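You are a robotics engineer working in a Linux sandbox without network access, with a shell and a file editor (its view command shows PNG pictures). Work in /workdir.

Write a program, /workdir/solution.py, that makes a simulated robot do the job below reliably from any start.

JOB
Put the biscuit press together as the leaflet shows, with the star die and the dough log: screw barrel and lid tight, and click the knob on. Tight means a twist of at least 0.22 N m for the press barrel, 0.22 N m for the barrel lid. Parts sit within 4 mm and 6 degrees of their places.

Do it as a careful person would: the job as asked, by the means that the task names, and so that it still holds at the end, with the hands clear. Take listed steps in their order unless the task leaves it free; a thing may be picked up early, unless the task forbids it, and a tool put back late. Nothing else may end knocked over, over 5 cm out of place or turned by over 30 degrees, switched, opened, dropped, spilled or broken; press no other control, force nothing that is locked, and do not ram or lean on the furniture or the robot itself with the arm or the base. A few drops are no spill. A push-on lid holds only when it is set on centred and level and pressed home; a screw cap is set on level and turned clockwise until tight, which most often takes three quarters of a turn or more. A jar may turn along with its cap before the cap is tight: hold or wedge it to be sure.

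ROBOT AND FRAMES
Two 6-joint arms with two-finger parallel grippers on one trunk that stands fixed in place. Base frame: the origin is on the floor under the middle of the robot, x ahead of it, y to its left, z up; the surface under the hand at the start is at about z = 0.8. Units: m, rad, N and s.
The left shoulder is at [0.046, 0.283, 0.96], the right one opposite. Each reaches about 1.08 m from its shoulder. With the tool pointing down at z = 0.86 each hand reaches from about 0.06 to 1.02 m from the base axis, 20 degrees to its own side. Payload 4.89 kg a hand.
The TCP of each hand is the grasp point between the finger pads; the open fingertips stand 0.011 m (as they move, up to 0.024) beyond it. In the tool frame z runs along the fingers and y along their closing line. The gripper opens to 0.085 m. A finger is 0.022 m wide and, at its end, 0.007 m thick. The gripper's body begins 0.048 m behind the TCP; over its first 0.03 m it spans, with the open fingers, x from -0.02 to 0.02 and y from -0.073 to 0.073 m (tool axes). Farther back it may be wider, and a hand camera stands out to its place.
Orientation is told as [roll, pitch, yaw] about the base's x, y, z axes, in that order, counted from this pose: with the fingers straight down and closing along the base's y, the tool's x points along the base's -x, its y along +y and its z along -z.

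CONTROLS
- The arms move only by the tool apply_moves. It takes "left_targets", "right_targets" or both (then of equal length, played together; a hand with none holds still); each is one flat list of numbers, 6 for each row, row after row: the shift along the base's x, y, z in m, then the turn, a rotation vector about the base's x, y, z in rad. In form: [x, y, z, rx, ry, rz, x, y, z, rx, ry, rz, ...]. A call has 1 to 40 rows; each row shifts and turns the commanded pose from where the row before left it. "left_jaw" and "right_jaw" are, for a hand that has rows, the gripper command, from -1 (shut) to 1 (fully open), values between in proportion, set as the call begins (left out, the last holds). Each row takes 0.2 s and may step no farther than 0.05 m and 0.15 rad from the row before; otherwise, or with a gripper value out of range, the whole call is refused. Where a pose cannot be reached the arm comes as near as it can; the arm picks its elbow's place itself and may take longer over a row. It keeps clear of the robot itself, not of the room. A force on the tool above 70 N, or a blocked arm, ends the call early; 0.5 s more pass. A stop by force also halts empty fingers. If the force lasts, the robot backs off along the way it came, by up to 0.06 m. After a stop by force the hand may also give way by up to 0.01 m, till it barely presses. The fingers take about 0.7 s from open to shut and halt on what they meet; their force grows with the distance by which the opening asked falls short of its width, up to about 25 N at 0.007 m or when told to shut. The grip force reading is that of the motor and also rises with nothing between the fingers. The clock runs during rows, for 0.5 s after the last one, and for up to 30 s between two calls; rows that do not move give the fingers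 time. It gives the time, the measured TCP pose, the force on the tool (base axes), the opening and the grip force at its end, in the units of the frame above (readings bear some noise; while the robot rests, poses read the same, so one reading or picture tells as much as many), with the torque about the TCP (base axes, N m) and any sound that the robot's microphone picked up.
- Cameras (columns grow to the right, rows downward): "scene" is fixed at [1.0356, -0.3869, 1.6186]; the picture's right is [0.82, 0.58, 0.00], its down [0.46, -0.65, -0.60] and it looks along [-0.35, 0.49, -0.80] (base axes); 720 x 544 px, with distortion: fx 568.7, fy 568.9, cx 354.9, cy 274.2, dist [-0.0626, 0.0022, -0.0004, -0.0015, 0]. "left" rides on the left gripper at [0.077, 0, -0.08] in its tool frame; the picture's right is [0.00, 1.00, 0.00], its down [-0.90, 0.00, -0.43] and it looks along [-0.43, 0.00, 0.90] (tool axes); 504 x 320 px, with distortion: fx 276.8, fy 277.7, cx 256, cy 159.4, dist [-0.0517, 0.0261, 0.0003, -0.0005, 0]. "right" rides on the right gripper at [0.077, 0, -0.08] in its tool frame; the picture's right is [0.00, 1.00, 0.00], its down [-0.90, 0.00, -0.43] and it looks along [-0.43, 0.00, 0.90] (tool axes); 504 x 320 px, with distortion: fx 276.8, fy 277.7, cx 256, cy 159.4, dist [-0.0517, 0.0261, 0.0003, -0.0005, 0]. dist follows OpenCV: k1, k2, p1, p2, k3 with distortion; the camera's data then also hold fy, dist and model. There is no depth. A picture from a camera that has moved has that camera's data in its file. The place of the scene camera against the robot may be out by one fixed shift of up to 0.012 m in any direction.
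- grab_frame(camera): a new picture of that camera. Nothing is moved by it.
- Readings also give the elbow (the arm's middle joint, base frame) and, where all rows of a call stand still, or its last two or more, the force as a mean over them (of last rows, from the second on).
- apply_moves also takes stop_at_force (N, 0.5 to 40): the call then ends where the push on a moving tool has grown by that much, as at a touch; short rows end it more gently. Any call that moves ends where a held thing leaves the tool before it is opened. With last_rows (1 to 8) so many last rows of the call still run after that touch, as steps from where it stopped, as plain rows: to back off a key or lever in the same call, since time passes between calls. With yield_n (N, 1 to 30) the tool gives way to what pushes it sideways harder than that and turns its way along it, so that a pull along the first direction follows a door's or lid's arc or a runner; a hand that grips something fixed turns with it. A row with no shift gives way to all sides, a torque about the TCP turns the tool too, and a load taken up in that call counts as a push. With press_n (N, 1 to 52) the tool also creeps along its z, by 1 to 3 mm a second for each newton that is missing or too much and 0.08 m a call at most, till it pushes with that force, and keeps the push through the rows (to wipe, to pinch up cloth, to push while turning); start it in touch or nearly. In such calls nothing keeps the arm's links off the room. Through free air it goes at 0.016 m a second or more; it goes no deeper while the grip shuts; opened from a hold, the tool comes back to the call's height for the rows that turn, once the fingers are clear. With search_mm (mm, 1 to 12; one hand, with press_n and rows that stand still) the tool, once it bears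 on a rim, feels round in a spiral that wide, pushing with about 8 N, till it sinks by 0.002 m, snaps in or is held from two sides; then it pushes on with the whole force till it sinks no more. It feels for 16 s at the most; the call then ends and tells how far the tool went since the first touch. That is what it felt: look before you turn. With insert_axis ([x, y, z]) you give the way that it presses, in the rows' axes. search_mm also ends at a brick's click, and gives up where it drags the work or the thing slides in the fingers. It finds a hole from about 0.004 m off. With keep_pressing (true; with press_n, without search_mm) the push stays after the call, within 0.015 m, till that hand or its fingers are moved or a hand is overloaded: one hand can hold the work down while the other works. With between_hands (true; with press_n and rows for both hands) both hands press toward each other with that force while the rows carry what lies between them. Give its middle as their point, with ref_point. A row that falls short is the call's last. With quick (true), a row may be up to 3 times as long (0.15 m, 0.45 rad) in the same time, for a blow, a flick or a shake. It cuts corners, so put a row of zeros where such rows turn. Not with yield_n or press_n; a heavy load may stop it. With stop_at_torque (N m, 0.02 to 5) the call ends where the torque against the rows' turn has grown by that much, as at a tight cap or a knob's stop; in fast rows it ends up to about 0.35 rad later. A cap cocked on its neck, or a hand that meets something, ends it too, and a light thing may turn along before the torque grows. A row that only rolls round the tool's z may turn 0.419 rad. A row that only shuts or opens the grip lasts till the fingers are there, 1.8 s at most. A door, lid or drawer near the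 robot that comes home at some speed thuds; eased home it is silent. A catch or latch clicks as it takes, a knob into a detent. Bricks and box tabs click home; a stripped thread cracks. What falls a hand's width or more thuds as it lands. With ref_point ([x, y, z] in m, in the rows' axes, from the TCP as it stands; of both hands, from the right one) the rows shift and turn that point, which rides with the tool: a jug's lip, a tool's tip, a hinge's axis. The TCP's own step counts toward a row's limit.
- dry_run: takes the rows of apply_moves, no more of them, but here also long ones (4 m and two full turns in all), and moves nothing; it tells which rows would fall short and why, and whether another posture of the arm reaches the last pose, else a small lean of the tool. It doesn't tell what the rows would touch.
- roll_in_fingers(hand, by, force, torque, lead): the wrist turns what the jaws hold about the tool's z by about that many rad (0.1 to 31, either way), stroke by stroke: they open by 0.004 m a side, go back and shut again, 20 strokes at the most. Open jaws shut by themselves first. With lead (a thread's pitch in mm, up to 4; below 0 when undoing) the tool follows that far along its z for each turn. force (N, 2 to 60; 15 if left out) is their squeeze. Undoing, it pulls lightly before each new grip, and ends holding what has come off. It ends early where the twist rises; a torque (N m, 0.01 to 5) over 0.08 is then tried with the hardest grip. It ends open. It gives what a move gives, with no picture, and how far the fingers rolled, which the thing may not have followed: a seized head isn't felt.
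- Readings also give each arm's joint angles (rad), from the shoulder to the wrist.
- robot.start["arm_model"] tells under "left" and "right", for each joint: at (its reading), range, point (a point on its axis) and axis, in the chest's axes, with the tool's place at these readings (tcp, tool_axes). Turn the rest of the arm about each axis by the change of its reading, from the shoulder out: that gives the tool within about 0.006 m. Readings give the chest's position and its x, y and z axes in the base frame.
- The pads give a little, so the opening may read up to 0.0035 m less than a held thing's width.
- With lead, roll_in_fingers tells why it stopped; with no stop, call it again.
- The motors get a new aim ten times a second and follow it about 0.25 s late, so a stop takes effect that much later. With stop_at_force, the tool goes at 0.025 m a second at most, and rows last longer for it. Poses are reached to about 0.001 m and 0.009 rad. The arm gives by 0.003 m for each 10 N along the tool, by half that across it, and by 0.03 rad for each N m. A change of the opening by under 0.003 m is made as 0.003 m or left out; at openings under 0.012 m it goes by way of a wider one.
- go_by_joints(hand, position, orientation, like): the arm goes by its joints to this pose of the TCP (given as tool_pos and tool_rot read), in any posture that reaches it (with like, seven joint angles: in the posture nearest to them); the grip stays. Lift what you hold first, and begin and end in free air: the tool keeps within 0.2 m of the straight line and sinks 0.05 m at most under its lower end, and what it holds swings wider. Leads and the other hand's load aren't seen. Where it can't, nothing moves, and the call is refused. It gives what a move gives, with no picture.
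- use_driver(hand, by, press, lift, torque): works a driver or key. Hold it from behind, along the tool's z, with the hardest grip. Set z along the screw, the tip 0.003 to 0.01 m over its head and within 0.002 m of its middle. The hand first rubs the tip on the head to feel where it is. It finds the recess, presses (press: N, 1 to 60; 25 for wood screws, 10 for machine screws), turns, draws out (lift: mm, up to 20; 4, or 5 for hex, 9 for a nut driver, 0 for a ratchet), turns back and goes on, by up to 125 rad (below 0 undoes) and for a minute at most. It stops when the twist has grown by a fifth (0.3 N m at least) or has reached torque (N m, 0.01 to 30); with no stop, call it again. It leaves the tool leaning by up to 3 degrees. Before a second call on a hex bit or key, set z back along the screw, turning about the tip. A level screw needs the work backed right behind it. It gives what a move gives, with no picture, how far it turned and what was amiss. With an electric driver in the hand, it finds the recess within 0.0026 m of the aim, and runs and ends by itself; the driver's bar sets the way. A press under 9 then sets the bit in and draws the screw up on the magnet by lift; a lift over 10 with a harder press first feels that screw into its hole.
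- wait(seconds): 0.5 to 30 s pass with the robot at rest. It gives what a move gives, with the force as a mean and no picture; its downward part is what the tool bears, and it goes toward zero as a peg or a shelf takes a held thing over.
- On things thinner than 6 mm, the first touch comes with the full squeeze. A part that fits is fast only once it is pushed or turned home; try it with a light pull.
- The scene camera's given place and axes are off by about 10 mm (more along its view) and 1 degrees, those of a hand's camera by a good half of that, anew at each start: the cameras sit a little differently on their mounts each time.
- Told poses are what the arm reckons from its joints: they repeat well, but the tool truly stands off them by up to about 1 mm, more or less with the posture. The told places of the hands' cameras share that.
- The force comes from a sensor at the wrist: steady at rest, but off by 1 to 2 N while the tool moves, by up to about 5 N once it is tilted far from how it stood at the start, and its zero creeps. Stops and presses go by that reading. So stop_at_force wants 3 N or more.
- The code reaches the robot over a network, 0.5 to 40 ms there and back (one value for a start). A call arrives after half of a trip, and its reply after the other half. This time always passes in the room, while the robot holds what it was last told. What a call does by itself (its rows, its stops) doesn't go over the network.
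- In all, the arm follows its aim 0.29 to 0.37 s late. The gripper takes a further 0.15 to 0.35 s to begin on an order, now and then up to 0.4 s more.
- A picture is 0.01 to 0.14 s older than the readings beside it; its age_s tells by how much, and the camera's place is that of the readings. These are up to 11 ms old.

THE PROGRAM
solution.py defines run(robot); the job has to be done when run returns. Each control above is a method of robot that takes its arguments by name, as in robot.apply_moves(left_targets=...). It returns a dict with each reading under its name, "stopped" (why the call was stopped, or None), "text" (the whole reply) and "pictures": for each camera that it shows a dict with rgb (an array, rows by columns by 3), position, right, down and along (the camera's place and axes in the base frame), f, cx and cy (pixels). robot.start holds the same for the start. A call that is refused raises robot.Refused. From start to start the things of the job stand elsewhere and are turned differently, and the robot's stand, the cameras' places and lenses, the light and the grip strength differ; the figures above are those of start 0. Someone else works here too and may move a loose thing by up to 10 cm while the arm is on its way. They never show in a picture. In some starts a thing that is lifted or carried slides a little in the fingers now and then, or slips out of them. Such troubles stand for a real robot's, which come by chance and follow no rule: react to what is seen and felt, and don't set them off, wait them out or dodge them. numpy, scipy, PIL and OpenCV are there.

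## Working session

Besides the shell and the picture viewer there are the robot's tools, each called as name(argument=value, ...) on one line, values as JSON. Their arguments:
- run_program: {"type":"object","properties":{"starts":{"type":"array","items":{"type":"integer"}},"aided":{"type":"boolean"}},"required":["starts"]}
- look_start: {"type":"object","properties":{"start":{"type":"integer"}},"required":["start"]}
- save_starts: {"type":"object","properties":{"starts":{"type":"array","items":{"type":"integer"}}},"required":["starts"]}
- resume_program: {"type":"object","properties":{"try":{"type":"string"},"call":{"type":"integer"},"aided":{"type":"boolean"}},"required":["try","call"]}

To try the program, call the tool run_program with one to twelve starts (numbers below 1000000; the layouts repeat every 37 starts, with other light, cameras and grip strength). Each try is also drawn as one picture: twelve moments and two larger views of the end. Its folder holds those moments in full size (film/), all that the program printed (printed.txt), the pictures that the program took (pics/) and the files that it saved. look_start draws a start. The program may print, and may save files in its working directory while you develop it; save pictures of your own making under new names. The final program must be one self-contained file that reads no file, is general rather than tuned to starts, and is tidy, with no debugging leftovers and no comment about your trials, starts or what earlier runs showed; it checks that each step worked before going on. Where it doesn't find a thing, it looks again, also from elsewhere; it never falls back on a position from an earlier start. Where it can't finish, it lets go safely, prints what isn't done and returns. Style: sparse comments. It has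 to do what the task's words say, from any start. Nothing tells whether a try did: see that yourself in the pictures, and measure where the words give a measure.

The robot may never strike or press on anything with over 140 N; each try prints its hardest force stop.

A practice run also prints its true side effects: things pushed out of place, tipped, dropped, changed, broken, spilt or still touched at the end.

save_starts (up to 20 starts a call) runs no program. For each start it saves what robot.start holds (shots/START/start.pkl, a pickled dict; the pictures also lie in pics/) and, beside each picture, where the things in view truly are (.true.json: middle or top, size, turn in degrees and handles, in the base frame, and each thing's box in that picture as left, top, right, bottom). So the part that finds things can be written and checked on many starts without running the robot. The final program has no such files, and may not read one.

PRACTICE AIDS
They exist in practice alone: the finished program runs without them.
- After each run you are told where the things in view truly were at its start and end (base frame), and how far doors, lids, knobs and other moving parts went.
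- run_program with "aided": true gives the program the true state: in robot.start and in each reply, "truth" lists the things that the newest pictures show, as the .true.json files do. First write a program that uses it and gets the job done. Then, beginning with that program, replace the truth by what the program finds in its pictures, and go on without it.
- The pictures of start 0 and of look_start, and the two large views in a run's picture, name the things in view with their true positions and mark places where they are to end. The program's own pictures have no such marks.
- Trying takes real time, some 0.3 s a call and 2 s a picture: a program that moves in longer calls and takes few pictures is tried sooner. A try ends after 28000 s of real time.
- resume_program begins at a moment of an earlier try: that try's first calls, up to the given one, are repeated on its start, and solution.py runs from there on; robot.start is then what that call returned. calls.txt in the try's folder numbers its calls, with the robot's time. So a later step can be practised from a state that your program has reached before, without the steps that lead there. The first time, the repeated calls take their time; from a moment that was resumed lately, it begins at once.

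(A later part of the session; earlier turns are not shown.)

```bash
cd /workdir; cat src/30_view.py src/40_fit.py src/45_find.py
```

```text
# ---------------------------------------------------------------- pictures

BOARD_RGB = np.array([90, 120, 146])
ANY = (-999, 999)
COLOURS = {  # ranges of hue in degrees, of saturation and of log brightness
    "red": ((-12, 17), (0.2, 9), ANY),
    "brown": ((17, 45), (0.2, 9), ANY),
    "tan": ((46, 66), (0.24, 9), ANY),
    "yellow": ((66, 112), (0.2, 9), ANY),
    "green": ((122, 188), (0.2, 9), ANY),
    "blue": ((195, 240), (0.18, 9), ANY),
    "black": (ANY, (-1, 0.17), (0, 4.6)),
    "grey": (ANY, (-1, 0.17), (4.25, 9)),
    "white": (ANY, (-1, 0.17), (4.7, 9)),
}
MARCH = np.geomspace(0.002, 0.16, 32)


def within(value, limits, softness):
    return np.clip(0.5 + np.minimum(value - limits[0], limits[1] - value) / softness, 0, 1)


def colour_maps(rgb):
    r, g, b = np.moveaxis(np.log(np.maximum(rgb, 0) + 12), -1, 0)
    hue, saturation = (np.degrees(np.arctan2(g - b, r - g)) + 60) % 360 - 60, np.hypot(g - b, r - g)
    return {name: np.float32(within(hue, hues, 6) * within(saturation, saturations, 0.08) * within((r + g + b) / 3, levels, 0.25))
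            for name, (hues, saturations, levels) in COLOURS.items()}


class View:
    """One picture, freed of distortion, with the robot's own body masked out."""

    def __init__(self, room, camera):
        picture = room.robot.grab_frame(camera=camera)["pictures"][camera]
        self.room, self.camera = room, camera
        self.told = frame(np.array([picture["right"], picture["down"], picture["along"]]).T, picture["position"])
        self.focal = np.array([picture["f"], picture.get("fy", picture["f"])])
        self.centre = np.array([picture["cx"], picture["cy"]])
        lens = np.vstack([np.c_[np.diag(self.focal), self.centre], Z])
        size = picture["rgb"].shape[1::-1]
        maps = cv2.initUndistortRectifyMap(lens, np.array(picture.get("dist", np.zeros(5))), None, lens, size, cv2.CV_32FC1)
        self.rgb = cv2.remap(np.float32(picture["rgb"]), *maps, cv2.INTER_CUBIC, borderMode=cv2.BORDER_REPLICATE)
        smooth = cv2.GaussianBlur(self.rgb, (0, 0), 0.6)
        self.slopes = [cv2.Scharr(smooth, cv2.CV_32F, *order, scale=1 / 32) for order in ((1, 0), (0, 1))]
        self.open = self.past_robot()
        bluish = (smooth[..., 2] > 1.35 * smooth[..., 0]) & (smooth[..., 1] > 1.15 * smooth[..., 0]) & (self.open > 0)
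        if camera not in room.gains and bluish.sum() > 4000:
            room.gains[camera] = np.float32(BOARD_RGB / np.median(smooth[bluish], 0))
        self.colours = colour_maps(smooth * room.gains.get(camera, 1))

    def past_robot(self):
        mask = np.zeros(self.rgb.shape[:2], np.uint8)
        mask[3:-3, 3:-3] = 1
        for arm in self.room.arms:
            spheres = np.r_[arm.hand(arm.pose), arm.linkage.spheres(arm.joints) + (0, 0, 0, 0.008)]
            depth = carry(inv(self.pose), spheres[:, :3])[:, 2]
            margin = 0.012 if self.camera == "scene" else 0.0025
            for pixel, radius, z in zip(self.project(spheres[:, :3]), spheres[:, 3], depth):
                if z > 1.5 * radius + 0.02:
                    cv2.circle(mask, np.int32(pixel.round()), int((radius + margin) * self.focal[0] / z) + 1, 0, -1)
        return mask

    def past(self, things):
        mask = self.open.copy()
        for thing in things:
            points = carry(thing.pose, thing.shape.samples[thing.shape.crease, 0])
            points = points[(points - self.eye) @ self.pose[:3, 2] > 0.03]
            if len(points):
                cv2.fillConvexPoly(mask, cv2.convexHull(np.int32(self.project(points).round())), 0)
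        return mask

    @property
    def pose(self):
        return self.told @ self.room.mounts[self.camera]

    @property
    def eye(self):
        return self.pose[:3, 3]

    def project(self, points):
        pose = self.pose
        local = (points - pose[:3, 3]) @ pose[:3, :3]
        return np.clip(local[..., :2] / np.maximum(local[..., 2:], 1e-6), -9, 9) * self.focal + self.centre

    def sample(self, image, pixels):
        grid = np.float32(pixels).reshape(len(pixels), -1, 2)
        return cv2.remap(image, grid, None, cv2.INTER_LINEAR).reshape(pixels.shape[:-1] + image.shape[2:])

    def sees(self, points):
        return self.sample(self.open, self.project(points)) > 0

    def hidden(self, points, things):
        sight = unit(self.eye - points)
        hidden = np.zeros(len(points), bool)
        for thing in things:
            miss = np.linalg.norm(np.cross(thing.middle - points, sight), axis=1)
            near = np.flatnonzero(~hidden & (miss < thing.shape.reach))
            if len(near):
                hidden[near] = thing.distance(points[near, None] + MARCH[:, None] * sight[near, None]).min(1) < -0.3 * MM
        return hidden

    def edges(self, thing, others=(), rough=False):
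        """The thing's edges as this view shows them (rough: a few samples of the outline), or None."""
        shape = thing.shape
        toward = (self.eye - thing.foot) @ thing.pose[:3, :3] - shape.samples[:, 0]
        facing = np.einsum("nkj,nj->kn", shape.samples[:, 2:], toward) > 0
        outline = facing[0] != facing[1]
        shown = np.flatnonzero(outline if rough else outline | shape.crease & facing[0])
        shown = shown[::1 + rough * (len(shown) // 100)]
        shown = shown[self.sees(carry(thing.pose, shape.samples[shown, 0]))]
        blockers = [thing, *(other for other in others if other.name != thing.name)]
        shown = shown[~self.hidden(carry(thing.pose, shape.samples[shown, 0]), blockers)]
        return Edges(self, thing, shape.samples[shown], outline[shown], rough) if len(shown) > 5 else None


class Edges:
    """Samples of a thing's edges in one view, and the search for them across their direction."""

    def __init__(self, view, thing, samples, outline, rough):
        self.view, self.outline, self.rough = view, outline, rough
        self.colour, self.size = view.colours[thing.shape.colour], thing.shape.reach
        self.points = carry(thing.pose, samples[:, 0])
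        self.pixels = view.project(self.points)
        moves = (view.project(self.points[:, None] + 1e-5 * np.eye(3)) - self.pixels[:, None]) / 1e-5
        rot = thing.pose[:3, :3]
        across = unit(np.einsum("nj,njk->nk", samples[:, 1] @ rot.T, moves))[:, ::-1] * (1, -1)
        outward = np.einsum("nj,njk,nk->n", (samples[:, 2] + samples[:, 3]) @ rot.T, moves, across)
        self.across = across * np.where(outward < 0, -1, 1)[:, None]
        self.rates = np.einsum("njk,nk->nj", moves, self.across)

    def read(self, image, steps):
        return self.view.sample(image, self.pixels[:, None] + np.array(steps)[:, None] * self.across[:, None])

    def search(self, reach):
        """How far off the best edge within so many pixels lies, and how much to trust it."""
        step = max(0.5, reach / 16)
        steps = np.arange(-reach - 2 * step, reach + 2.1 * step, step)
        if self.rough:
            strength = clear = 15 * np.maximum(self.read(self.colour, steps - 3 * step) - self.read(self.colour, steps + 3 * step), 0)
        else:
            gx, gy = (self.read(slope, steps) for slope in self.view.slopes)
            nx, ny = self.across.T[:, :, None, None]
            strength = np.linalg.norm(gx * nx + gy * ny, axis=-1)
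            clear = np.maximum(strength - 2 * np.linalg.norm(gx * ny - gy * nx, axis=-1), 0)
        here, before, after = strength[:, 2:-2], strength[:, :-4], strength[:, 4:]
        peak = (here >= strength[:, 1:-3]) & (here > strength[:, 3:-1])
        quality = peak * (clear * self.read(self.view.open, steps))[:, 2:-2]
        best = np.arange(len(here)), np.argmax(np.sqrt(quality) * np.exp(-(steps[2:-2] / reach) ** 2), 1)
        bend = np.maximum(2 * here[best] - before[best] - after[best], 1e-3)
        offsets = steps[2:-2][best[1]] + step * np.clip((after[best] - before[best]) / bend, -1, 1)
        return offsets, quality[best] ** 2 / (quality[best] ** 2 + 16)

    def pull(self, reach):
        """Rates, offsets and weights in units of the reach, which is in pixels or, where rough, in mm."""
        if self.rough:
            reach = max(4.0, min(reach * MM, self.size) * np.linalg.norm(self.rates, axis=1).mean())
        offsets, weights = self.search(reach)
        return self.rates / reach, offsets / reach, weights


# ---------------------------------------------------------------- fitting shapes to pictures

LOOSE = np.array([0.03, 0.03, 0.02, 0.6, 0.6, 0.6])
FLAT = np.array([0.03, 0.03, 1e-5, 1e-4, 1e-4, 0.6])
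SIGHTED = np.array([0.003, 0.003, 1e-5, 1e-4, 1e-4, 0.02])
SEATED = np.array([0.003, 0.003, 0.004, 0.05, 0.05, 0.001])
HELD = np.array([0.005, 0.002, 0.005, 0.01, 0.15, 0.01])
SHAKEN = np.array([0.001, 0.001, 0.001, 0.002, 0.002, 0.002])
ROUGH, FINE = (28, 20, 14, 9, 6), (4, 3, 2, 2)


def robust_step(rows, offsets, weights, slack, drift):
    """Least squares that shrugs off wrong matches, with a spring toward where each unknown began."""
    step = np.zeros(len(slack))
    for width in 0.75, 0.4, 0.25:
        weighted = rows.T * 4 * weights / (1 + ((offsets - rows @ step) / width) ** 2)
        step = np.linalg.solve(weighted @ rows + np.diag(slack ** -2.0), weighted @ offsets - drift / slack ** 2)
    return step


def fit(thing, views, reaches, slack=LOOSE, others=(), axes=np.eye(3), riders=()):
    """Moves the thing until its edges lie on those in the pictures; slack is its freedom along and about the axes."""
    drift = np.zeros(6)
    for reach in reaches:
        seen = filter(None, (view.edges(each, others, reach > FINE[0]) for view in views for each in (thing, *riders)))
        found = [(edges.points, *edges.pull(reach)) for edges in seen]
        if not found:
            break
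        points, rates, offsets, weights = map(np.concatenate, zip(*found))
        middle = thing.middle
        step = robust_step(np.c_[rates @ axes, np.cross(points - middle, rates) @ axes], offsets, weights, slack, drift)
        drift += step
        for each in thing, *riders:
            each.pose = frame(spin(axes @ step[3:]), middle + axes @ step[:3]) @ shifted(each.pose, -middle)
    return thing


def agreement(thing, views, others=()):
    """From 0 to 1: how well the pictures bear out the thing's edges and colour where it is thought to be."""
    sharp, coloured = [], []
    for edges in filter(None, (view.edges(thing, others) for view in views)):
        offsets, weights = edges.search(2)
        sharp.append(weights * np.exp(-(offsets / 1.2) ** 2))
        inside, outside = edges.read(edges.colour, (-2.5, 2.5))[edges.outline].T
        coloured.append(inside * (1 - 0.7 * outside))
    if not sharp or len(np.concatenate(coloured)) < 15:
        return 0.0
    return float(np.concatenate(sharp).mean() * np.sqrt(np.concatenate(coloured).mean()))


def register(view, anchors, others):
    """Corrects the place of one view's camera so that the anchors appear where they are held to be."""
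    twins = [Thing(anchor.name, anchor.pose) for anchor in anchors]
    others = [thing for thing in others if thing not in anchors] + twins
    fit(twins[0], [view], FINE + FINE, SHAKEN, others, riders=twins[1:])
    score = max(agreement(twin, [view], others) for twin in twins)
    view.told = anchors[0].pose @ inv(twins[0].pose) @ view.told
    return score


def calibrate(room, things, views, reaches):
    """Finds how the cameras sit on their mounts, along with the poses of things that stand flat."""
    cameras = list(room.mounts)
    slack = np.concatenate([[0.01] * 3 + [0.02] * 3] * len(cameras)
                           + [[0.0003] * 3 + [0.0005] * 3] * len(views) + [FLAT] * len(things))
    for reach in reaches:
        found = []
        for (v, view), (t, thing) in product(enumerate(views), enumerate(things)):
            edges = view.edges(thing, room.things.values(), reach > FINE[0])
            if edges:
                (rates, offsets, weights), points, rot = edges.pull(reach), edges.points, view.pose[:3, :3]
                rows = np.zeros((len(points), len(slack) // 6, 6))
                rows[:, cameras.index(view.camera)] = -np.c_[rates @ rot, np.cross(points - view.eye, rates) @ rot]
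                rows[:, len(cameras) + v] = rows[:, cameras.index(view.camera)]
                rows[:, t - len(things)] = np.c_[rates, np.cross(points - thing.foot, rates)]
                found.append((rows.reshape(len(points), -1), offsets, weights))
        if not found:
            return
        drift = np.zeros(len(slack))
        drift[:6 * len(cameras)] = np.ravel([difference(np.eye(4), room.mounts[camera]) for camera in cameras])
        steps = robust_step(*map(np.concatenate, zip(*found)), slack, drift).reshape(-1, 6)
        for camera, step in zip(cameras, steps):
            room.mounts[camera] = room.mounts[camera] @ nudged(np.eye(4), step)
        for thing, step in zip(things, steps[-len(things):]):
            thing.pose = nudged(thing.pose, step)


# ---------------------------------------------------------------- finding things

CELL = 0.005
GRID = np.stack(np.meshgrid(np.arange(0.25, 1.15, CELL), np.arange(-0.65, 0.7, CELL), [TABLE], indexing="ij"), -1)[:, :, 0]
BOARD_TOP = TABLE + SHAPES["board"].height
TWO_ENDED = ("die", "flower die", "ribbon die", "log", "collar")
LOOSE_THINGS = ("flower die", "die", "collar", "lid", "knob", "ribbon die", "piston", "barrel", "log")
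FOUND = 0.2


def colour_plans(views, colour, heights, known=()):
    """How much of a colour the views show at each place of some level planes, leaving out what is known."""
    points = GRID[:, :, None] + (np.array(heights)[:, None] - TABLE) * Z
    total, count = np.zeros((2,) + points.shape[:3])
    for view in views:
        pixels = view.project(points)
        seen = view.sample(view.past(known), pixels)
        total += seen * view.sample(view.colours[colour], pixels)
        count += seen
    return total / (count + 0.5) * (count >= min(3, len(views)))


def blobs(views, name, known):
    """Places where the views agree on a blob of the thing's colour and size, best first."""
    shape = SHAPES[name]
    size = shape.radius / CELL
    heights = BOARD_TOP + np.array({"stand": [0.012], "barrel": [0.025, 0.045]}.get(name, [0.0, 0.012, 0.024]))
    plans = ndimage.gaussian_filter(colour_plans(views, shape.colour, heights, known), (size / 2, size / 2, 0))
    response = plans - ndimage.grey_opening(plans, (int(3 * size) | 1, int(3 * size) | 1, 1))
    best = response.max(-1)
    peaks = np.nonzero((best == ndimage.maximum_filter(best, int(2 * size) | 1)) & (best > 0.15))
    places = GRID[peaks] + Z * (heights[response.argmax(-1)[peaks], None] - TABLE)
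    return places[np.argsort(-best[peaks])]


def floor_under(room, point):
    board = room.things["board"]
    return BOARD_TOP if board.distance(np.array([[*point[:2], BOARD_TOP]]))[0] < MM else TABLE


def nearest_views(views, point, count):
    showing = [view for view in views if view.sees(point[None])[0]]
    return sorted(showing, key=lambda view: np.linalg.norm(view.eye - point) / view.focal[0])[:count]


def guesses(room, name, place):
    """Ways in which the thing may be standing or lying at a place."""
    shape, floor = SHAPES[name], floor_under(room, place)
    if name == "stand":
        return [frame(spin(Z * yaw), (*place[:2], floor)) for yaw in np.arange(6) * np.pi / 6]
    ends = [Z] if name in TWO_ENDED or name == "piston" else [Z, -Z]
    sides = heading(np.arange(4 if name in TWO_ENDED else 8) * np.pi / 4)
    leaning = unit(heading(np.arange(6) * np.pi / 3) + 2 * Z) if name == "piston" else []
    lead = 0.006 if name == "piston" else shape.middle[2]
    return [along(axis, np.r_[place[:2], floor + (lead if axis[2] else shape.radius)] - axis * lead)
            for axis in [*ends, *sides, *leaning]]


def settle(room, thing, views):
    """Refines a pose, and sets the thing exactly level where it seems to stand on the board or the table."""
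    others = room.things.values()
    fit(thing, views, FINE, LOOSE, others)
    if thing.name in TWO_ENDED and thing.axis[2] < 0:
        thing.pose = along(-thing.axis, thing.foot + thing.axis * thing.shape.height)
    thing.score = agreement(thing, views, others)
    if abs(thing.axis[2]) > np.cos(0.2):
        up = Z * np.sign(thing.axis[2])
        floor = min(TABLE, BOARD_TOP, key=lambda z: abs(z + thing.shape.middle[2] - thing.middle[2]))
        foot = np.r_[thing.middle[:2], floor + thing.shape.height * (up[2] < 0)]
        level = fit(Thing(thing.name, frame(turn_between(thing.axis, up) @ thing.pose[:3, :3], foot)), views, FINE[1:], FLAT, others)
        level.score = agreement(level, views, others)
        if level.score > 0.88 * thing.score or abs(thing.axis[2]) > np.cos(0.1) and abs(level.middle[2] - thing.middle[2]) < 0.004:
            level.score = max(level.score, thing.score)
            return level
    return thing


def identify(room, name, place, views, hint=None):
    """The best fit of the named thing near a place."""
    views = nearest_views(views, place, 5)
    slack = FLAT if name == "stand" else LOOSE
    tries = [fit(Thing(name, pose), views[:4], ROUGH + FINE[:1], slack) for pose in guesses(room, name, place)]
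    if hint is not None:
        tries.append(fit(Thing(name, hint), views, FINE[:2], slack, room.things.values()))
    tries.sort(key=lambda thing: -agreement(thing, views[:4]))
    tries = [settle(room, thing, views) for thing in tries[:3]]
    sides = np.array([view.eye - place for view in views]).reshape(-1, 3)
    spread = angle(sides[:, None], sides).max(initial=0)
    for thing in tries:
        thing.score *= resting(room, thing) * min(1, spread / 0.8)
    return max(tries, key=lambda thing: thing.score)


def gap_under(room, thing):
    corners = carry(thing.pose, thing.shape.corners)
    return min(corners[:, 2].min() - TABLE, *(other.distance(corners).min() for other in room.things.values()
                                              if other.name != thing.name))


def resting(room, thing):
    """1 where the thing touches what bears it, less where it would hover or be sunk in."""
    return float(np.exp(-(max(abs(gap_under(room, thing)) - 0.003, 0) / 0.005) ** 2))


def search(room, name, views):
    """Looks for the named thing anywhere in the views."""
    known = [thing for thing in room.things.values() if thing.name not in (name, "board")]
    found = [identify(room, name, place, views) for place in blobs(views, name, known)[:2 if name == "stand" else 5]]
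    for thing in found:
        if any(other.name == name and np.linalg.norm(other.middle - thing.middle) < 0.015 for other in room.mistaken):
            thing.score *= 0.6
    return max(found, key=lambda thing: thing.score, default=Thing(name, np.eye(4)))


def find_board(views):
    plan = colour_plans(views, "blue", [BOARD_TOP])[..., 0] > 0.35
    labels, count = ndimage.label(ndimage.binary_opening(plan, iterations=2))
    cells = labels == 1 + np.argmax(np.bincount(labels.ravel(), minlength=2)[1:])
    if cells.sum() * CELL ** 2 < 0.04:
        return None
    centre, size, yaw = cv2.minAreaRect(np.float32(GRID[cells][:, :2]))
    yaw = np.radians((yaw + 90 * (size[0] > size[1]) + 90) % 180 - 90)
    return Thing("board", frame(spin(Z * yaw), (*centre, TABLE)))


def find_leaflet(room, views):
    """The leaflet stands between the robot and the board."""
    board = room.things["board"]
    tries = [fit(Thing("leaflet", board.pose @ frame(pos=(x, y, 0))), views, ROUGH + FINE, FLAT)
             for x, y in product((-0.15, -0.18, -0.21, -0.25), (-0.05, 0, 0.05))]
    for thing in tries:
        thing.score = agreement(thing, views)
    return max(tries, key=lambda thing: thing.score)


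class Clutter:
    """Whatever else stands on the table: the space that no view has shown to be empty."""
    LEVELS = np.arange(0.0175, 0.13, CELL)
    TALLEST = {"brown": 0.0, "blue": 0.012, "tan": 0.05}

    def __init__(self):
        self.voxels = GRID[:, :, None] + self.LEVELS[:, None] * Z
        self.empty = np.zeros(self.voxels.shape[:3], bool)

    def carve(self, views, things):
        for view in views:
            headroom = np.zeros(view.open.shape, np.float32)
            for colour, height in self.TALLEST.items():
                headroom[(view.colours[colour] > 0.7) & (view.open > 0)] = 1 - height
            headroom = cv2.erode(headroom, np.ones((3, 3), np.uint8))
            self.empty |= view.sample(headroom, view.project(self.voxels)) > 1 - self.LEVELS
        for thing in things:
            if thing.name != "board":
                near = np.linalg.norm((GRID - thing.middle)[..., :2], axis=-1) < thing.shape.reach + 0.02
                self.empty[near] |= np.logical_or.accumulate(thing.distance(self.voxels[near]) < 0.011, -1)
        solid = np.logical_and.accumulate(~self.empty, -1)
        solid = ndimage.binary_opening(solid, np.ones((2, 2, 1), bool))
        self.table = np.float32(ndimage.distance_transform_edt(~solid) * CELL - CELL / 2)

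    def distance(self, points):
        index = np.moveaxis((points - self.voxels[0, 0, 0]) / CELL, -1, 0)
        above = np.maximum(points[..., 2] - self.voxels[0, 0, -1, 2], 0)
        return np.hypot(np.maximum(ndimage.map_coordinates(self.table, index, order=1, mode="nearest"), 0), above)
```

```bash
cd /workdir; cat src/50_motion.py src/60_grasp.py
```

```text
# ---------------------------------------------------------------- moving

SIDE_LIMIT = 0.78
NEAR_EDGE = 0.25
FAR = 0.04
MARGIN = 0.018
TALLEST_THING = 0.27
LEVERS = np.array([0.9, 0.9, 0.6, 0.3, 0.3, 0.1])
DETOURS = ((0, 0, 0), (0.05, 0, 0), (0, 0, 0.06), (0.1, 0.01, 0), (0.17, 0.04, 0), (0.04, 0, 0.12), (0.25, 0.08, 0),
           (0.12, 0.08, 0), (0.33, 0.15, 0))  # up, toward the shoulder, back along the tool


class Room:
    """The robot's latest readings and all that is known to stand on the table."""

    def __init__(self, robot):
        self.robot, self.reading = robot, robot.start
        self.arms = [Arm(self, "left", -1), Arm(self, "right", 1)]
        self.mounts = {name: np.eye(4) for name in ("left", "right", "scene")}
        self.gains, self.things, self.clutter = {}, {}, None
        self.assembled, self.mistaken = {}, []
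        self.unknown_below = TABLE + TALLEST_THING

    def call(self, control, **arguments):
        self.reading = getattr(self.robot, control)(**arguments)
        return self.reading

    def clearance(self, spheres, ignore=(), snug=()):
        """Least distance of each set of spheres from everything, up to FAR. Fingertips may come nearer to what is snug."""
        centres, radii = spheres[..., :3], spheres[..., 3]
        allowance = (radii < 2.5 * MM) * 0.008
        height = centres[..., 2] - self.unknown_below + allowance * ("board" in snug)
        free = np.minimum(height, FAR + radii if self.clutter is None else self.clutter.distance(centres))
        free = np.minimum(np.maximum(free, NEAR_EDGE - centres[..., 0]), SIDE_LIMIT - np.abs(centres[..., 1]))
        for thing in self.things.values():
            if thing.name not in ignore:
                corners = carry(thing.pose, thing.shape.corners)
                near = np.maximum(corners.min(0) - centres, centres - corners.max(0)).max(-1) < radii + FAR
                free[near] = np.minimum(free[near], thing.distance(centres[near]) + allowance[near] * (thing.name in snug))
        return np.minimum((free - radii).min(-1), FAR)

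    def in_sight(self, lines):
        leaflet = self.things.get("leaflet")
        return leaflet is None or leaflet.distance(lines[..., :3]).min(-1) > 0.025


class Arm:
    def __init__(self, room, name, sign):
        self.room, self.name = room, name
        self.linkage = Linkage(room.reading["arm_model"][name], np.array(room.reading["chest position"]), sign)
        self.load = None

    def read(self, key):
        return np.array(self.room.reading[f"{self.name}_{key}"])

    @property
    def pose(self):
        return frame(Rotation.from_euler("xyz", self.read("tool_rot")).as_matrix() @ TOOL_DOWN, self.read("tool_pos"))

    @property
    def joints(self):
        return np.delete(self.read("joint angles"), 2)

    @property
    def gap(self):
        return float(self.read("finger_gap"))

    @property
    def other(self):
        return self.room.arms[self is self.room.arms[0]]

    def hand(self, pose, gap=None, load=None):
        spheres = hand_spheres(self.gap if gap is None else gap)
        if load is not None:
            corners = carry(load.pose, load.shape.corners[::3])
            spheres = np.r_[spheres, np.c_[corners, np.zeros(len(corners))]]
        return carry_spheres(pose, spheres)

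    def bulk(self, q):
        return np.concatenate([carry_spheres(self.linkage.pose(q), HAND_BULK), self.linkage.spheres(q)], -2)

    def clearance(self, q, gap=None, load=None, ignore=(), snug=()):
        """Least distance from the table's things and from the robot itself, for each set of joint angles."""
        bulk = self.bulk(q)
        hand, links = bulk[..., :len(HAND_BULK), :], bulk[..., len(HAND_BULK):, :]
        spheres = np.concatenate([self.hand(self.linkage.pose(q), gap, load), links], -2)
        return np.min([self.room.clearance(spheres, ignore, snug), self.other.distance(spheres, bulk),
                       apart(hand, links[..., :OWN_FAR_LINKS, :]) - 0.01], 0)

    def distance(self, spheres, bulk):
        """How far the other arm is from this one; hand against hand is reckoned finely where they come close."""
        mine = self.bulk(self.joints)
        free = apart(bulk, mine) - 0.02
        close = free < FAR + 0.08 * bool(self.load)
        links = mine[len(HAND_BULK):]
        free[close] = np.minimum(apart(spheres[close], self.hand(self.pose, load=self.load)), apart(bulk[close], links) - 0.02)
        return free

    def route(self, goal, gap):
        """Joint angles at the corners of a free way to the goal pose, or None."""
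        vias = []
        for pose in self.pose, goal:
            inward, back = unit((self.linkage.base - pose[:3, 3]) * (1, 1, 0)), -pose[:3, 2]
            vias.append(self.linkage.solve(np.array([shifted(pose, np.dot(offset, (Z, inward, back))) for offset in DETOURS])))
        vias[0][0] = self.joints
        ends = np.array([vias[0][0], vias[1][0]])
        if np.isnan(ends).any():
            return None
        at_ends = self.clearance(ends, gap, self.load) - 2 * MM

        @cache
        def free(a, b):
            """Near its ends a way may be as tight as they are; farther off it has to keep the full margin."""
            a, b = vias[a[0]][a[1]], vias[b[0]][b[1]]
            if np.isnan(a + b).any():
                return False
            path = np.linspace(a, b, 2 + int(np.abs(b - a) @ LEVERS / 0.012))
            gone = np.linalg.norm((path[:, None] - ends) * LEVERS, axis=-1)
            needed = np.minimum((at_ends + 0.2 * np.maximum(gone - 0.07, 0)).min(1), MARGIN)
            return all(np.all(self.clearance(path[k::4], gap, self.load) >= needed[k::4]) for k in (0, 2, 1, 3) if k < len(path))

        for i, j in sorted(product(range(len(DETOURS)), repeat=2), key=sum):
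            if free((0, 0), (0, i)) and free((1, j), (1, 0)) and free((0, i), (1, j)):
                return [ends[0], vias[0][i], vias[1][j], ends[1]]
        return None

    def travel(self, goal, gap=None):
        """Goes to the pose around everything known; tells whether there was a way."""
        corners = self.route(goal, max(gap or 0, self.gap))
        if corners is None:
            return False
        poses = []
        for a, b in zip(corners, corners[1:]):
            if not np.array_equal(a, b):
                fine = self.linkage.pose(np.linspace(a, b, 60))
                steps = np.array([difference(p, n) for p, n in zip(fine, fine[1:])])
                count = np.maximum(np.linalg.norm(steps[:, :3], axis=1) / 0.04, np.linalg.norm(steps[:, 3:], axis=1) / 0.125).max() * 59
                poses += [*self.linkage.pose(np.linspace(a, b, 2 + int(count))[1:]), fine[-1]]
        poses.append(goal)
        for first in range(0, len(poses), 40):
            reply = self.follow(poses[first:first + 40], gap)
            if reply["stopped"]:
                raise Trouble(f"the {self.name} arm was stopped on its way: {reply['stopped']}")
        return True

    def follow(self, poses, gap=None, **options):
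        rows = [difference(a, b) for a, b in zip([self.pose, *poses], poses)]
        if gap is not None:
            options[f"{self.name}_jaw"] = float(np.clip(2 * gap / OPEN - 1, -1, 1))
        reply = self.room.call("apply_moves", **{f"{self.name}_targets": np.ravel(rows).tolist()}, **options)
        for arm in self.room.arms:
            grip = arm.load and GRIPS[arm.load.name]
            if grip and ("left the tool" in reply["text"] or arm.gap < (grip.closing[-1] or grip.width) - 0.005):
                name, arm.load = arm.load.name, None
                raise Trouble(f"the {name} has slipped out of the fingers")
        return reply

    def slide(self, goal, step=0.02, gap=None, **options):
        """A straight move."""
        start = self.pose
        way = difference(start, goal)
        count = min(39, 1 + int(max(np.linalg.norm(way[:3]) / step, np.linalg.norm(way[3:]) / 0.12)))
        return self.follow([nudged(start, way * (i + 1) / count) for i in range(count)] + [goal], gap, **options)

    def set_jaws(self, gap):
        return self.follow([self.pose] * 2, gap)

    def rise(self, height):
        if self.pose[2, 3] < height:
            self.slide(shifted(self.pose, Z * (height - self.pose[2, 3])), 0.03)

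    def park(self):
        home = frame(TOOL_DOWN, (0.36, -0.46 * self.linkage.sign, TABLE + 0.44))
        if np.linalg.norm(difference(self.pose, home)) > 0.02 and not self.travel(home):
            raise Trouble(f"the {self.name} arm finds no way to its resting place")

    def look(self):
        return View(self.room, self.name)

    @property
    def carried(self):
        return Thing(self.load.name, self.pose @ self.load.pose)

    def hides(self, points, eyes):
        """The share of the points that this hand hides from each eye."""
        spheres = self.hand(self.pose)
        toward, offsets = unit(eyes[:, None] - points), spheres[:, :3] - points[:, None]
        ahead = np.maximum(np.einsum("epj,psj->eps", toward, offsets), 0)
        return np.any(np.sum(offsets ** 2, -1) - ahead ** 2 < (spheres[:, 3] + 0.002) ** 2, -1).mean(-1)

    def look_around(self, point, distance, count, seen=(), elevations=(50, 65, 80)):
        """Views of the point from sides as different as the arm can manage."""
        grid = np.array(list(product(np.radians(range(0, 360, 20)), np.radians(elevations),
                                     np.radians((-90, -45, 0, 45, 90)), (1, 1.2, 1.5))))
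        azimuth, elevation, roll, scale = grid.T
        outward = heading(azimuth) * np.cos(elevation)[:, None] + Z * np.sin(elevation)[:, None]
        right = heading(azimuth - np.pi / 2)
        axes = np.stack([right, np.cross(-outward, right), -outward], -1) @ spin(Z * roll[:, None])
        eyes = point + outward * (distance * scale)[:, None]
        poses = frame(axes, eyes) @ inv(CAMERA_MOUNT)
        q = self.linkage.solve(poses)
        tilt = angle(poses[:, :3, 2], -Z)
        usable = np.flatnonzero((q[:, 4] > 0.3) & (tilt < 1.7 - np.radians(min(elevations))))
        sight = np.moveaxis(beads(point + outward[usable] * 0.07, eyes[usable], 0, 14), 0, 1)
        usable = usable[self.room.in_sight(sight) & (self.room.clearance(self.hand(poses[usable])[:, ::3]) > 0.015)]
        cost = 1.5 * (scale - 1) + 0.5 * tilt + 0.6 * np.abs(elevation - elevation.mean())
        if self.other.load:
            held = self.other.carried
            points = carry(held.pose, held.shape.corners[::len(held.shape.corners) // 24 | 1])
            cost[usable] += 4 * self.other.hides(points, eyes[usable])
        views, sides = [], [unit(view.eye - point) for view in seen]
        widest = 1.3 if self.other.load else 0.8
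        while len(views) < count and len(usable):
            novelty = np.min([np.minimum(angle(outward[usable], side), widest) for side in sides], 0) if sides else 0
            best = usable[np.argmin(cost[usable] - 2 * novelty + 0.06 * np.abs(q[usable] - self.joints).sum(1))]
            usable = usable[usable != best]
            if self.clearance(q[[best]])[0] > MARGIN and self.travel(poses[best]):
                views.append(self.look())
                sides.append(outward[best])
        return views


# ---------------------------------------------------------------- choosing grasps

@dataclass
class Grip:
    """Where a part may be pinched across its axis. Heights along the axis and depths in the fingers are in mm.

    Dough is closed on in small steps, since jaws at speed would dent it.
    """
    width: float
    band: tuple
    heights: tuple
    depths: tuple
    shifts: tuple = (0,)
    closing: tuple = (0,)


GRIPS = {
    "die": Grip(0.046, (0, 12), (6,), (-1, 1, 2.8), (-6, -3, 0, 3, 6)),
    "barrel": Grip(0.049, (27, 88), (50, 62, 74), (8, 16)),
    "log": Grip(0.039, (2, 48), (25, 33, 41), (6, 11), closing=(0.042, 0.038, 0.034)),
    "piston": Grip(0.010, (12, 74), (24, 34, 46, 60), (2, 6, 12), (-4, 0, 4)),
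    "lid": Grip(0.058, (0, 16), (8,), (0, 2.5, 5), (-6, -3, 0, 3, 6)),
    "collar": Grip(0.0235, (0, 16), (8,), (0, 2.5, 5), (-6, -3, 0, 3, 6)),
    "knob": Grip(0.038, (16, 24.7), (20,), (2, 5, 8), (-4, 0, 4)),
}
SPINS = frame(spin(np.radians(np.arange(0, 360, 15))[:, None] * Z))


@dataclass
class Plan:
    cost: float = np.inf
    arm: Arm = None
    tool: np.ndarray = None
    opening: float = 0.0
    hold: np.ndarray = None


@cache
def holds(name):
    """Poses that the part may have in the hand, and what each costs."""
    grip, poses, costs = GRIPS[name], [], []
    tip, spheres = tip_reach(grip.width), hand_spheres(grip.width + 0.008)
    band = np.arange(*grip.band, 0.5)[:, None] * Z * MM
    for lean, height, depth, shift in product(np.radians(range(-170, 181, 10)), grip.heights, grip.depths, grip.shifts):
        rot = spin(Y * lean) @ TOOL_DOWN
        pose = frame(rot, (shift * MM, 0, tip - depth * MM) - rot[:, 2] * height * MM)
        x, _, z = carry(pose, band).T
        contact = np.sum((np.abs(x) < 0.01) & (z < tip - MM) & (z > tip - 0.035)) / 2
        if contact >= 3.5 and (Thing(name, pose).distance(spheres[:, :3]) - spheres[:, 3]).min() > 0.003:
            poses.append(pose)
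            costs.append(5 / contact + 0.03 * abs(shift))
    return np.array(poses), np.array(costs)


def tool_poses(poses, hold):
    """All the ways round in which the hand may hold a part that has one of these poses."""
    axes = np.reshape(poses, (-1, 4, 4))[:, :3, 2]
    level = unit(np.cross(Z, axes + X * 1e-6))
    parts = frame(np.stack([np.cross(level, axes), level, axes], -1), np.reshape(poses, (-1, 4, 4))[:, :3, 3])
    return (parts[:, None] @ SPINS).reshape(-1, 4, 4) @ inv(hold)


def awkwardness(tools, limit):
    tilt, slant = angle(tools[..., :3, 2], -Z), np.abs(tools[..., 2, 1])
    return np.where((tilt < limit) & (slant < 0.55), 2 * (tilt / limit) ** 2 + 3 * slant, np.inf)


def upward(tools):
    """The steepest way up that doesn't move the fingers along their closing line."""
    return unit(Z - tools[..., 2, 1, None] * tools[..., :3, 1])


def best_pose(arm, tools, limit, lift, gaps, ignore, snug):
    """The cheapest of these tool poses that can be come down to from a lift above, and its cost."""
    costs = awkwardness(tools, limit)
    tools, costs = tools[costs < np.inf], costs[costs < np.inf]
    q = np.array([arm.linkage.solve(shifted(tools, upward(tools) * lift * share)) for share in (0, 0.3, 0.65, 1, 1.2)])
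    costs += 0.04 * np.abs(q[0, :, 5]) + 0.3 * np.maximum(0.7 - q[4, :, 2], 0) + np.maximum(0.5 - q[0, :, 4], 0)
    costs[~(np.abs(np.diff(q, axis=0)).max((0, 2)) < 0.5)] = np.inf
    best, order = (np.inf, None), np.argsort(costs)
    for first in range(0, len(order), 24):
        batch = order[first:first + 24]
        batch = batch[costs[batch] < best[0]]
        free = np.full(len(batch), FAR)
        for level, gap in [(0, gaps[0]), (0, gaps[1]), (1, gaps[1]), (2, gaps[1]), (3, gaps[1])]:
            if len(batch):
                free = np.minimum(free, arm.clearance(q[level, batch], gap, None, ignore, snug))
                free[arm.clearance(q[level, batch], gap, None, ignore) < 0.8 * MM] = 0
                batch, free = batch[free > 0.0025], free[free > 0.0025]
        if len(batch):
            totals = costs[batch] + 0.012 / free
            best = min(best, (totals.min(), tools[batch[np.argmin(totals)]]), key=lambda pair: pair[0])
    return best


def hover_height(thing, tool):
    fingertips = carry(tool, np.array([(x, 0, tip_reach(0)) for x in (-0.011, 0.011)]))
    return max(carry(thing.pose, thing.shape.corners)[:, 2].max() - fingertips[:, 2].min(), 0.015) + 0.022


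def set_down_pose(arm, name, hold, goals, limit, lift):
    width = GRIPS[name].width
    return best_pose(arm, tool_poses(goals, hold), limit, lift, (width, width + 0.012), [name],
                     ["board", "stand", *arm.room.assembled])


def plan_move(room, thing, goals, limit, lift):
    """The best way for one hand to pick the thing up and give it one of the goal poses, tilted by limit at most."""
    ends = [thing.pose]
    if thing.name in TWO_ENDED and thing.axis[2] < 0.4:
        ends.append(along(-thing.axis, thing.foot + thing.axis * thing.shape.height))
    poses, costs = holds(thing.name)
    picks = [tool_poses(ends, hold) for hold in poses]
    least = np.array([awkwardness(tool_poses(goals[:1], hold), limit).min() for hold in poses])
    bounds = costs + least + [awkwardness(tools, 1.15).min() for tools in picks]
    best, width = Plan(), GRIPS[thing.name].width
    for index in np.argsort(bounds):
        for arm, play in product(room.arms, (0.016, 0.008)):
            extra = 0.008 / play
            if bounds[index] + extra + 0.6 >= best.cost:
                continue
            lift_off = hover_height(thing, picks[index][np.argmin(awkwardness(picks[index], 1.15))])
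            pick, tool = best_pose(arm, picks[index], 1.15, lift_off, (width, width + play), [thing.name], ["board"])
            if costs[index] + pick + least[index] + extra + 0.3 < best.cost:
                place, _ = set_down_pose(arm, thing.name, poses[index], goals, limit, lift)
                if costs[index] + pick + place + extra < best.cost:
                    best = Plan(costs[index] + pick + place + extra, arm, tool, width + play, poses[index])
    return best


def free_spots(room, name, margin, count=5):
    """Level places with room round them, near the press."""
    board, press = room.things["board"], room.things["stand"].foot
    points = GRID[::3, ::3].reshape(-1, 3)
    points = points[(np.linalg.norm(points - press, axis=1) < 0.32) & (points[:, 0] < board.foot[0] + 0.2)]
    inset = -np.max(np.abs(carry(inv(board.pose), points)[:, :2]) - board.shape.high[:2], 1)
    points[inset > 0, 2] = BOARD_TOP
    room_round = np.min([room.clutter.distance(points + Z * 0.02)]
                        + [np.minimum(thing.distance(points + Z * 0.01), thing.distance(points + Z * 0.05))
                           for thing in room.things.values() if thing.name not in (name, "board")], 0)
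    reach = np.min([np.linalg.norm((points - arm.linkage.base)[:, :2], axis=1) for arm in room.arms], 0)
    value = np.minimum(room_round, 0.085) - 0.5 * np.maximum(reach - 0.78, 0) - 0.04 * (inset < 0)
    value[(np.abs(inset) < margin + 0.008) | (room_round < margin + 0.012)] = -np.inf
    spots = []
    while len(spots) < count and value.max() > -np.inf:
        spots.append(points[np.argmax(value)])
        value[np.linalg.norm(points - spots[-1], axis=1) < 0.06] = -np.inf
    return spots


def upright_goals(room, name):
    return np.array([frame(pos=spot) for spot in free_spots(room, name, SHAPES[name].radius)])


def lying_goals(room, name):
    """Poses on its side with the top end toward either arm, from which the part can be stood up."""
    shape, goals = SHAPES[name], []
    tilt = np.radians({"barrel": 97, "piston": 104, "knob": 64}.get(name, 90))
    for spot, side in product(free_spots(room, name, shape.reach), (-1, 1)):
        pose = along(heading(side * 1.9) * np.sin(tilt) + Z * np.cos(tilt), (0, 0, 0))
        corners = carry(pose, shape.corners)
        goals.append(shifted(pose, spot - np.r_[corners.mean(0)[:2], corners[:, 2].min()]))
    return np.array(goals)
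```

```bash
cd /workdir; cat src/70_job.py
```

```text
# ---------------------------------------------------------------- the job

@dataclass
class Step:
    """How a part goes on. Heights are those of its foot above the stand's, in mm."""
    clear: float       # above this it is free of the press
    entry: float       # here it meets its seat, bore or rod
    release: float     # here it is let go
    sure: float        # below this it has surely gone in
    rest: float        # here it comes to rest
    touch: bool = True


STEPS = {
    "die": Step(75, 75, 72.5, 73.7, 72),
    "barrel": Step(84, 75, 68, 71.5, 68),
    "log": Step(150, 150, 122, 135, 84, touch=False),
    "piston": Step(150, 150, 135.5, 140, 134, touch=False),
    "lid": Step(209, 198, 145, 147.7, 145),
    "collar": Step(209, 209, 156, 170, 156),
    "knob": Step(209, 209, 199.5, 203, 198, touch=False),
}
HOVER = 0.014
FEELERS = [radius * MM * heading(np.arange(count) * 2 * np.pi / count) for radius, count in ((0, 2), (0.8, 5), (0, 1), (1.8, 8))]
ROD = np.array([0.0007, 0.0007, 1e-4, 0.007, 0.007, 1e-4])


def on_press(room, height):
    return frame(pos=room.things["stand"].foot + Z * height * MM)


def set_stand(room, stand):
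    room.things["stand"] = stand
    for name, height in room.assembled.items():
        room.things[name] = Thing(name, on_press(room, height))


def look_over(room, offset, distance, count):
    board = room.things.get("board")
    centre = board.middle if board else np.array([0.7, 0, TABLE])
    views = []
    for arm in room.arms:
        views += arm.look_around(centre + np.multiply(offset, (1, -arm.linkage.sign, 1)), distance, count)
        arm.park()
    return views


def find_bearings(room):
    """From high up: finds the board and the leaflet, and calibrates the cameras on the board."""
    views = [View(room, "scene")]
    for offset in (-0.03, 0.1, 0), (0.05, 0.25, 0), (-0.1, 0.0, 0):
        board = find_board(views)
        room.things = {"board": board} if board else {}
        views += look_over(room, offset, 0.43, 2)
        board = find_board(views) or board
        if board:
            room.things = {"board": board}
            calibrate(room, [board], views, ROUGH + FINE)
            room.things["leaflet"] = find_leaflet(room, views)
            if min(agreement(board, views), room.things["leaflet"].score) > 0.3:
                return views
    raise Trouble("the board and the leaflet are not to be seen")


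def survey(room):
    """Forgets where everything is and finds it anew."""
    room.unknown_below, room.clutter = TABLE + TALLEST_THING, None
    views = find_bearings(room)
    stand = search(room, "stand", views)
    if stand.score > 0.7 * FOUND:
        set_stand(room, stand)
    if "stand" in room.things or not room.assembled:
        room.unknown_below = TABLE + Clutter.LEVELS[-1]
    wanted = [name for name in ("stand", *LOOSE_THINGS) if name not in room.assembled]
    for offset in (0.02, 0.15, 0), (0.12, 0.27, 0), (-0.08, 0.05, 0):
        views += look_over(room, offset, 0.3, 3)
        calibrate(room, [room.things["board"]], views, FINE)
        for name in wanted:
            thing = search(room, name, views)
            if thing.score > FOUND:
                room.things[name] = thing
                if name == "stand":
                    calibrate(room, [room.things["board"], thing], views, FINE[1:])
                    set_stand(room, thing)
        wanted = [name for name in wanted if name not in room.things and name in ("stand", *STEPS)]
        if not wanted:
            break
    if "stand" not in room.things:
        raise Trouble("the stand is not to be seen")
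    room.unknown_below, room.clutter = TABLE, Clutter()
    room.clutter.carve(views, room.things.values())
    for arm in room.arms:
        views += arm.look_around(room.things["stand"].middle, 0.16, 4)
        arm.park()
    flat = [thing for thing in room.things.values() if thing.axis[2] > 0.9999 and thing.name not in ("leaflet", *room.assembled)]
    calibrate(room, flat, views, FINE + FINE[1:])
    set_stand(room, room.things["stand"])


def nearer_arm(room, point):
    arm = min(room.arms, key=lambda each: np.linalg.norm(each.linkage.base - point))
    arm.other.park()
    return arm


def locate(room, name):
    """A close look at a loose part, which follows it if it has been moved."""
    for _ in range(3):
        before = room.things.get(name)
        if before is None:
            break
        arm = nearer_arm(room, before.middle)
        views = arm.look_around(before.middle, 0.17, 3)
        thing = identify(room, name, before.middle, views, before.pose)
        if thing.score > 1.3 * FOUND and np.linalg.norm(thing.middle - before.middle) < 0.03:
            thing.pose = shifted(thing.pose, -Z * np.clip(gap_under(room, thing), -0.003, 0.003) * (abs(thing.axis[2]) < 0.9999))
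            room.things[name] = thing
            room.clutter.carve(views, room.things.values())
            return thing
        room.mistaken.append(before)
        thing = search(room, name, arm.look_around(before.middle, 0.28, 3))
        if thing.score < FOUND:
            break
        room.things[name] = thing
    raise Trouble(f"the {name} is not to be seen")


def sight(arm, hover, target, gap):
    """Two views of the target with the hand turned as it will work: from straight above, and from the hover pose."""
    aside = (target - carry(hover, CAMERA_AT[None])[0]) * (1, 1, 0)
    aside *= min(1, 0.075 / np.linalg.norm(aside))
    views = []
    for offset in aside + Z * 0.005, aside / 2 + Z * 0.01, Z * 0.03 - aside / 2:
        q = arm.linkage.solve(shifted(hover, offset))[None]
        if not np.isnan(q).any() and arm.clearance(q, gap)[0] > 0.008 and arm.travel(shifted(hover, offset), gap):
            views.append(arm.look())
            break
    if not arm.travel(hover, gap):
        raise Trouble(f"the {arm.name} arm finds no way")
    return views + [arm.look()]


def approach(arm, goal, tolerance=0.6 * MM):
    """Comes down to a pose, and on the last millimetres takes out what the joints' friction leaves of the error."""
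    up = upward(goal)
    stopped = arm.slide(shifted(goal, up * 0.003), 0.01, stop_at_force=6)["stopped"]
    for _ in range(5):
        miss = difference(arm.pose, goal)
        miss[:3] -= up * (miss[:3] @ up)
        if stopped or np.linalg.norm(miss[:3]) < tolerance:
            break
        stopped = arm.slide(shifted(nudged(arm.pose, 0.6 * miss), -up * 0.6 * MM), stop_at_force=6)["stopped"]
    return not stopped and not sink(arm, (arm.pose - goal)[:3, 3] @ up, 0.002, 6, up)


def sink(arm, depth, step=MM, force=3, up=Z):
    """Goes straight down; tells whether it met something."""
    return bool(arm.slide(shifted(arm.pose, -up * depth), step, stop_at_force=force)["stopped"])


def pick(room, thing, plan):
    arm, name, others = plan.arm, thing.name, room.things.values()
    arm.other.park()
    lift = upward(plan.tool) * hover_height(thing, plan.tool)
    before = thing.middle
    views = sight(arm, shifted(plan.tool, lift), before, plan.opening)
    slack = SIGHTED if abs(thing.axis[2]) > 0.9999 else np.maximum(SIGHTED, (0, 0, 0, 0.02, 0.02, 0))
    fit(thing, views, FINE, slack, others)
    if agreement(thing, views[-1:], others) < 0.4 * thing.score:
        raise Moved(f"the {name} is no longer where it was")
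    tool = shifted(plan.tool, thing.middle - before)
    arm.slide(shifted(tool, lift * 0.7))
    if not approach(arm, tool):
        raise Trouble(f"the fingers met something beside the {name}")
    views.append(arm.look())
    fit(thing, views, FINE, slack, others)
    if agreement(thing, views[-1:], others) < 0.3 * thing.score:
        arm.slide(shifted(tool, lift))
        raise Moved(f"the {name} is not between the fingers")
    hold = inv(arm.pose) @ thing.pose
    for gap in GRIPS[name].closing:
        arm.set_jaws(gap)
    if abs(arm.gap - (gap or GRIPS[name].width)) > 0.004:
        arm.set_jaws(plan.opening)
        raise Trouble(f"the fingers missed the {name}")
    if name in TWO_ENDED and hold[:3, 2] @ plan.hold[:3, 2] < 0:
        hold = along(-hold[:3, 2], hold[:3, 3] + hold[:3, 2] * thing.shape.height)
    arm.load = Thing(name, along(hold[:3, 2] * (1, 0, 1), hold[:3, 3] * (1, 0, 1)))
    del room.things[name]
    arm.slide(shifted(tool, lift), 0.01)


def watch(arm, anchors=()):
    """Measures how the held part lies in the fingers, with the other hand's camera looking on from the side."""
    room, held = arm.room, arm.carried
    views = [arm.look()]
    views += arm.other.look_around(held.middle - Z * 0.008, 0.15, 2, views, (15, 30, 45))
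    views[0] = arm.look()
    arm.other.park()
    others = room.things.values()
    if anchors and max(register(view, anchors, [*others, held]) for view in views) < FOUND:
        raise Trouble("the press is no longer where it was")
    tries = [fit(Thing(held.name, shifted(held.pose, -Z * sunk)), views, reaches + FINE, HELD, others, arm.pose[:3, :3])
             for sunk, reaches in ((0, FINE), (0, ROUGH[3:]), (0.004, FINE), (0.008, ROUGH[2:]))]
    for thing in tries:
        thing.score = agreement(thing, views, others)
    best = max(tries, key=lambda thing: thing.score)
    arm.load.score = best.score
    if best.score > 0.6 * FOUND:
        arm.load.pose = inv(arm.pose) @ best.pose
    return views


def aim(arm, foot, axis=Z):
    """The tool pose, turned as little as may be, that gives the held part this foot and axis."""
    rot = turn_between(arm.carried.axis, axis) @ arm.pose[:3, :3]
    return frame(rot, foot - rot @ arm.load.foot)


def let_go(room, arm, lift):
    thing = room.things[arm.load.name] = arm.carried
    arm.load = None
    arm.set_jaws(GRIPS[thing.name].width + 0.012)
    arm.slide(shifted(arm.pose, upward(arm.pose) * lift), 0.015)


def set_down(room, arm, goals):
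    """Puts the held part on a free spot."""
    name = arm.load.name
    _, tool = set_down_pose(arm, name, arm.load.pose, goals, 1.45, 0.04)
    if tool is None or not arm.travel(shifted(tool, Z * 0.025)):
        raise Trouble(f"there is no place to put the {name} down")
    goal = tool @ arm.load.pose
    watch(arm)
    tool = aim(arm, goal[:3, 3], goal[:3, 2])
    arm.slide(shifted(tool, Z * 0.012))
    sink(arm, 0.014 if name == "log" else 0.02)
    let_go(room, arm, hover_height(arm.carried, arm.pose))


def fetch(room, name):
    """Gets the part into a hand that can put it on the press, standing it up or moving it first if need be."""
    step = STEPS[name]
    for _ in range(6):
        thing = locate(room, name)
        for arm in room.arms:
            arm.park()
        goal = on_press(room, step.release)[None]
        plan = plan_move(room, thing, goal, 0.62, (step.clear - step.release) * MM + HOVER)
        spots = None
        for goals in upright_goals, lying_goals:
            if plan.cost > 9 and spots is None:
                poses = goals(room, name)
                detour = plan_move(room, thing, poses, 1.42, 0.04) if len(poses) else Plan()
                if detour.cost < plan.cost - 1:
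                    plan, spots = detour, poses
        if plan.arm is None:
            raise Trouble(f"neither hand can get at the {name}")
        try:
            pick(room, thing, plan)
        except Moved:
            continue
        if spots is None:
            return plan.arm
        set_down(room, plan.arm, spots)
    raise Trouble(f"the {name} can't be taken the right way up")


def press_anchors(room):
    return [room.things[name] for name in ("lid", "barrel", "stand") if name in ("stand", *room.assembled)]


def find_mouth(room, arm, step):
    """Measures the held part against the press; gives the point over which it is to go down."""
    views = watch(arm, press_anchors(room))
    if arm.load.score < 0.6 * FOUND:
        raise Trouble(f"the {arm.load.name} is not to be seen in the fingers")
    mouth = on_press(room, step.entry)[:3, 3]
    if "piston" in room.assembled:
        rod = fit(Thing("piston", room.things["piston"].pose), views, FINE + FINE, ROD, [*room.things.values(), arm.carried])
        mouth[:2] = (rod.foot + rod.axis * rod.shape.height)[:2]
    return mouth


def insert(room, arm):
    """Lowers the held part into its place, feeling round for it if it catches."""
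    name, step = arm.load.name, STEPS[arm.load.name]
    lift = (step.clear - step.release) * MM + HOVER
    _, tool = set_down_pose(arm, name, arm.load.pose, on_press(room, step.release)[None], 0.9, lift)
    if tool is None or not arm.travel(shifted(tool, Z * lift)):
        raise Trouble(f"the {name} can't be brought over the press")

    def above(height):
        return (arm.carried.foot - room.things["stand"].foot)[2] - height * MM

    for feelers in FEELERS:
        for _ in range(3):
            mouth = find_mouth(room, arm, step)
            hover = aim(arm, mouth + Z * ((step.clear - step.entry) * MM + HOVER))
            miss = difference(arm.pose, hover)
            arm.slide(hover)
            if np.linalg.norm(miss[:3]) < 0.006 and np.linalg.norm(miss[3:]) < 0.05:
                break
        for feeler in feelers:
            if step.clear > step.entry:
                approach(arm, aim(arm, mouth + feeler + Z * (step.clear - step.entry + 2) * MM))
            if approach(arm, aim(arm, mouth + feeler + Z * 0.002), 0.35 * MM) and not sink(arm, 0.006, 0.7 * MM):
                if step.entry - step.release > 10:
                    arm.slide(aim(arm, on_press(room, step.release + 5)[:3, 3]), 0.003, stop_at_force=4)
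                sink(arm, above(step.release - 3 * step.touch))
            if name == "log":
                watch(arm, press_anchors(room))
            if above(step.sure) < 0:
                let_go(room, arm, lift)
                return
            arm.slide(shifted(arm.pose, Z * max(0.005, 0.006 - above(step.entry))), 0.004)
        arm.slide(hover, 0.01)
    raise Trouble(f"the {name} won't go in")
```

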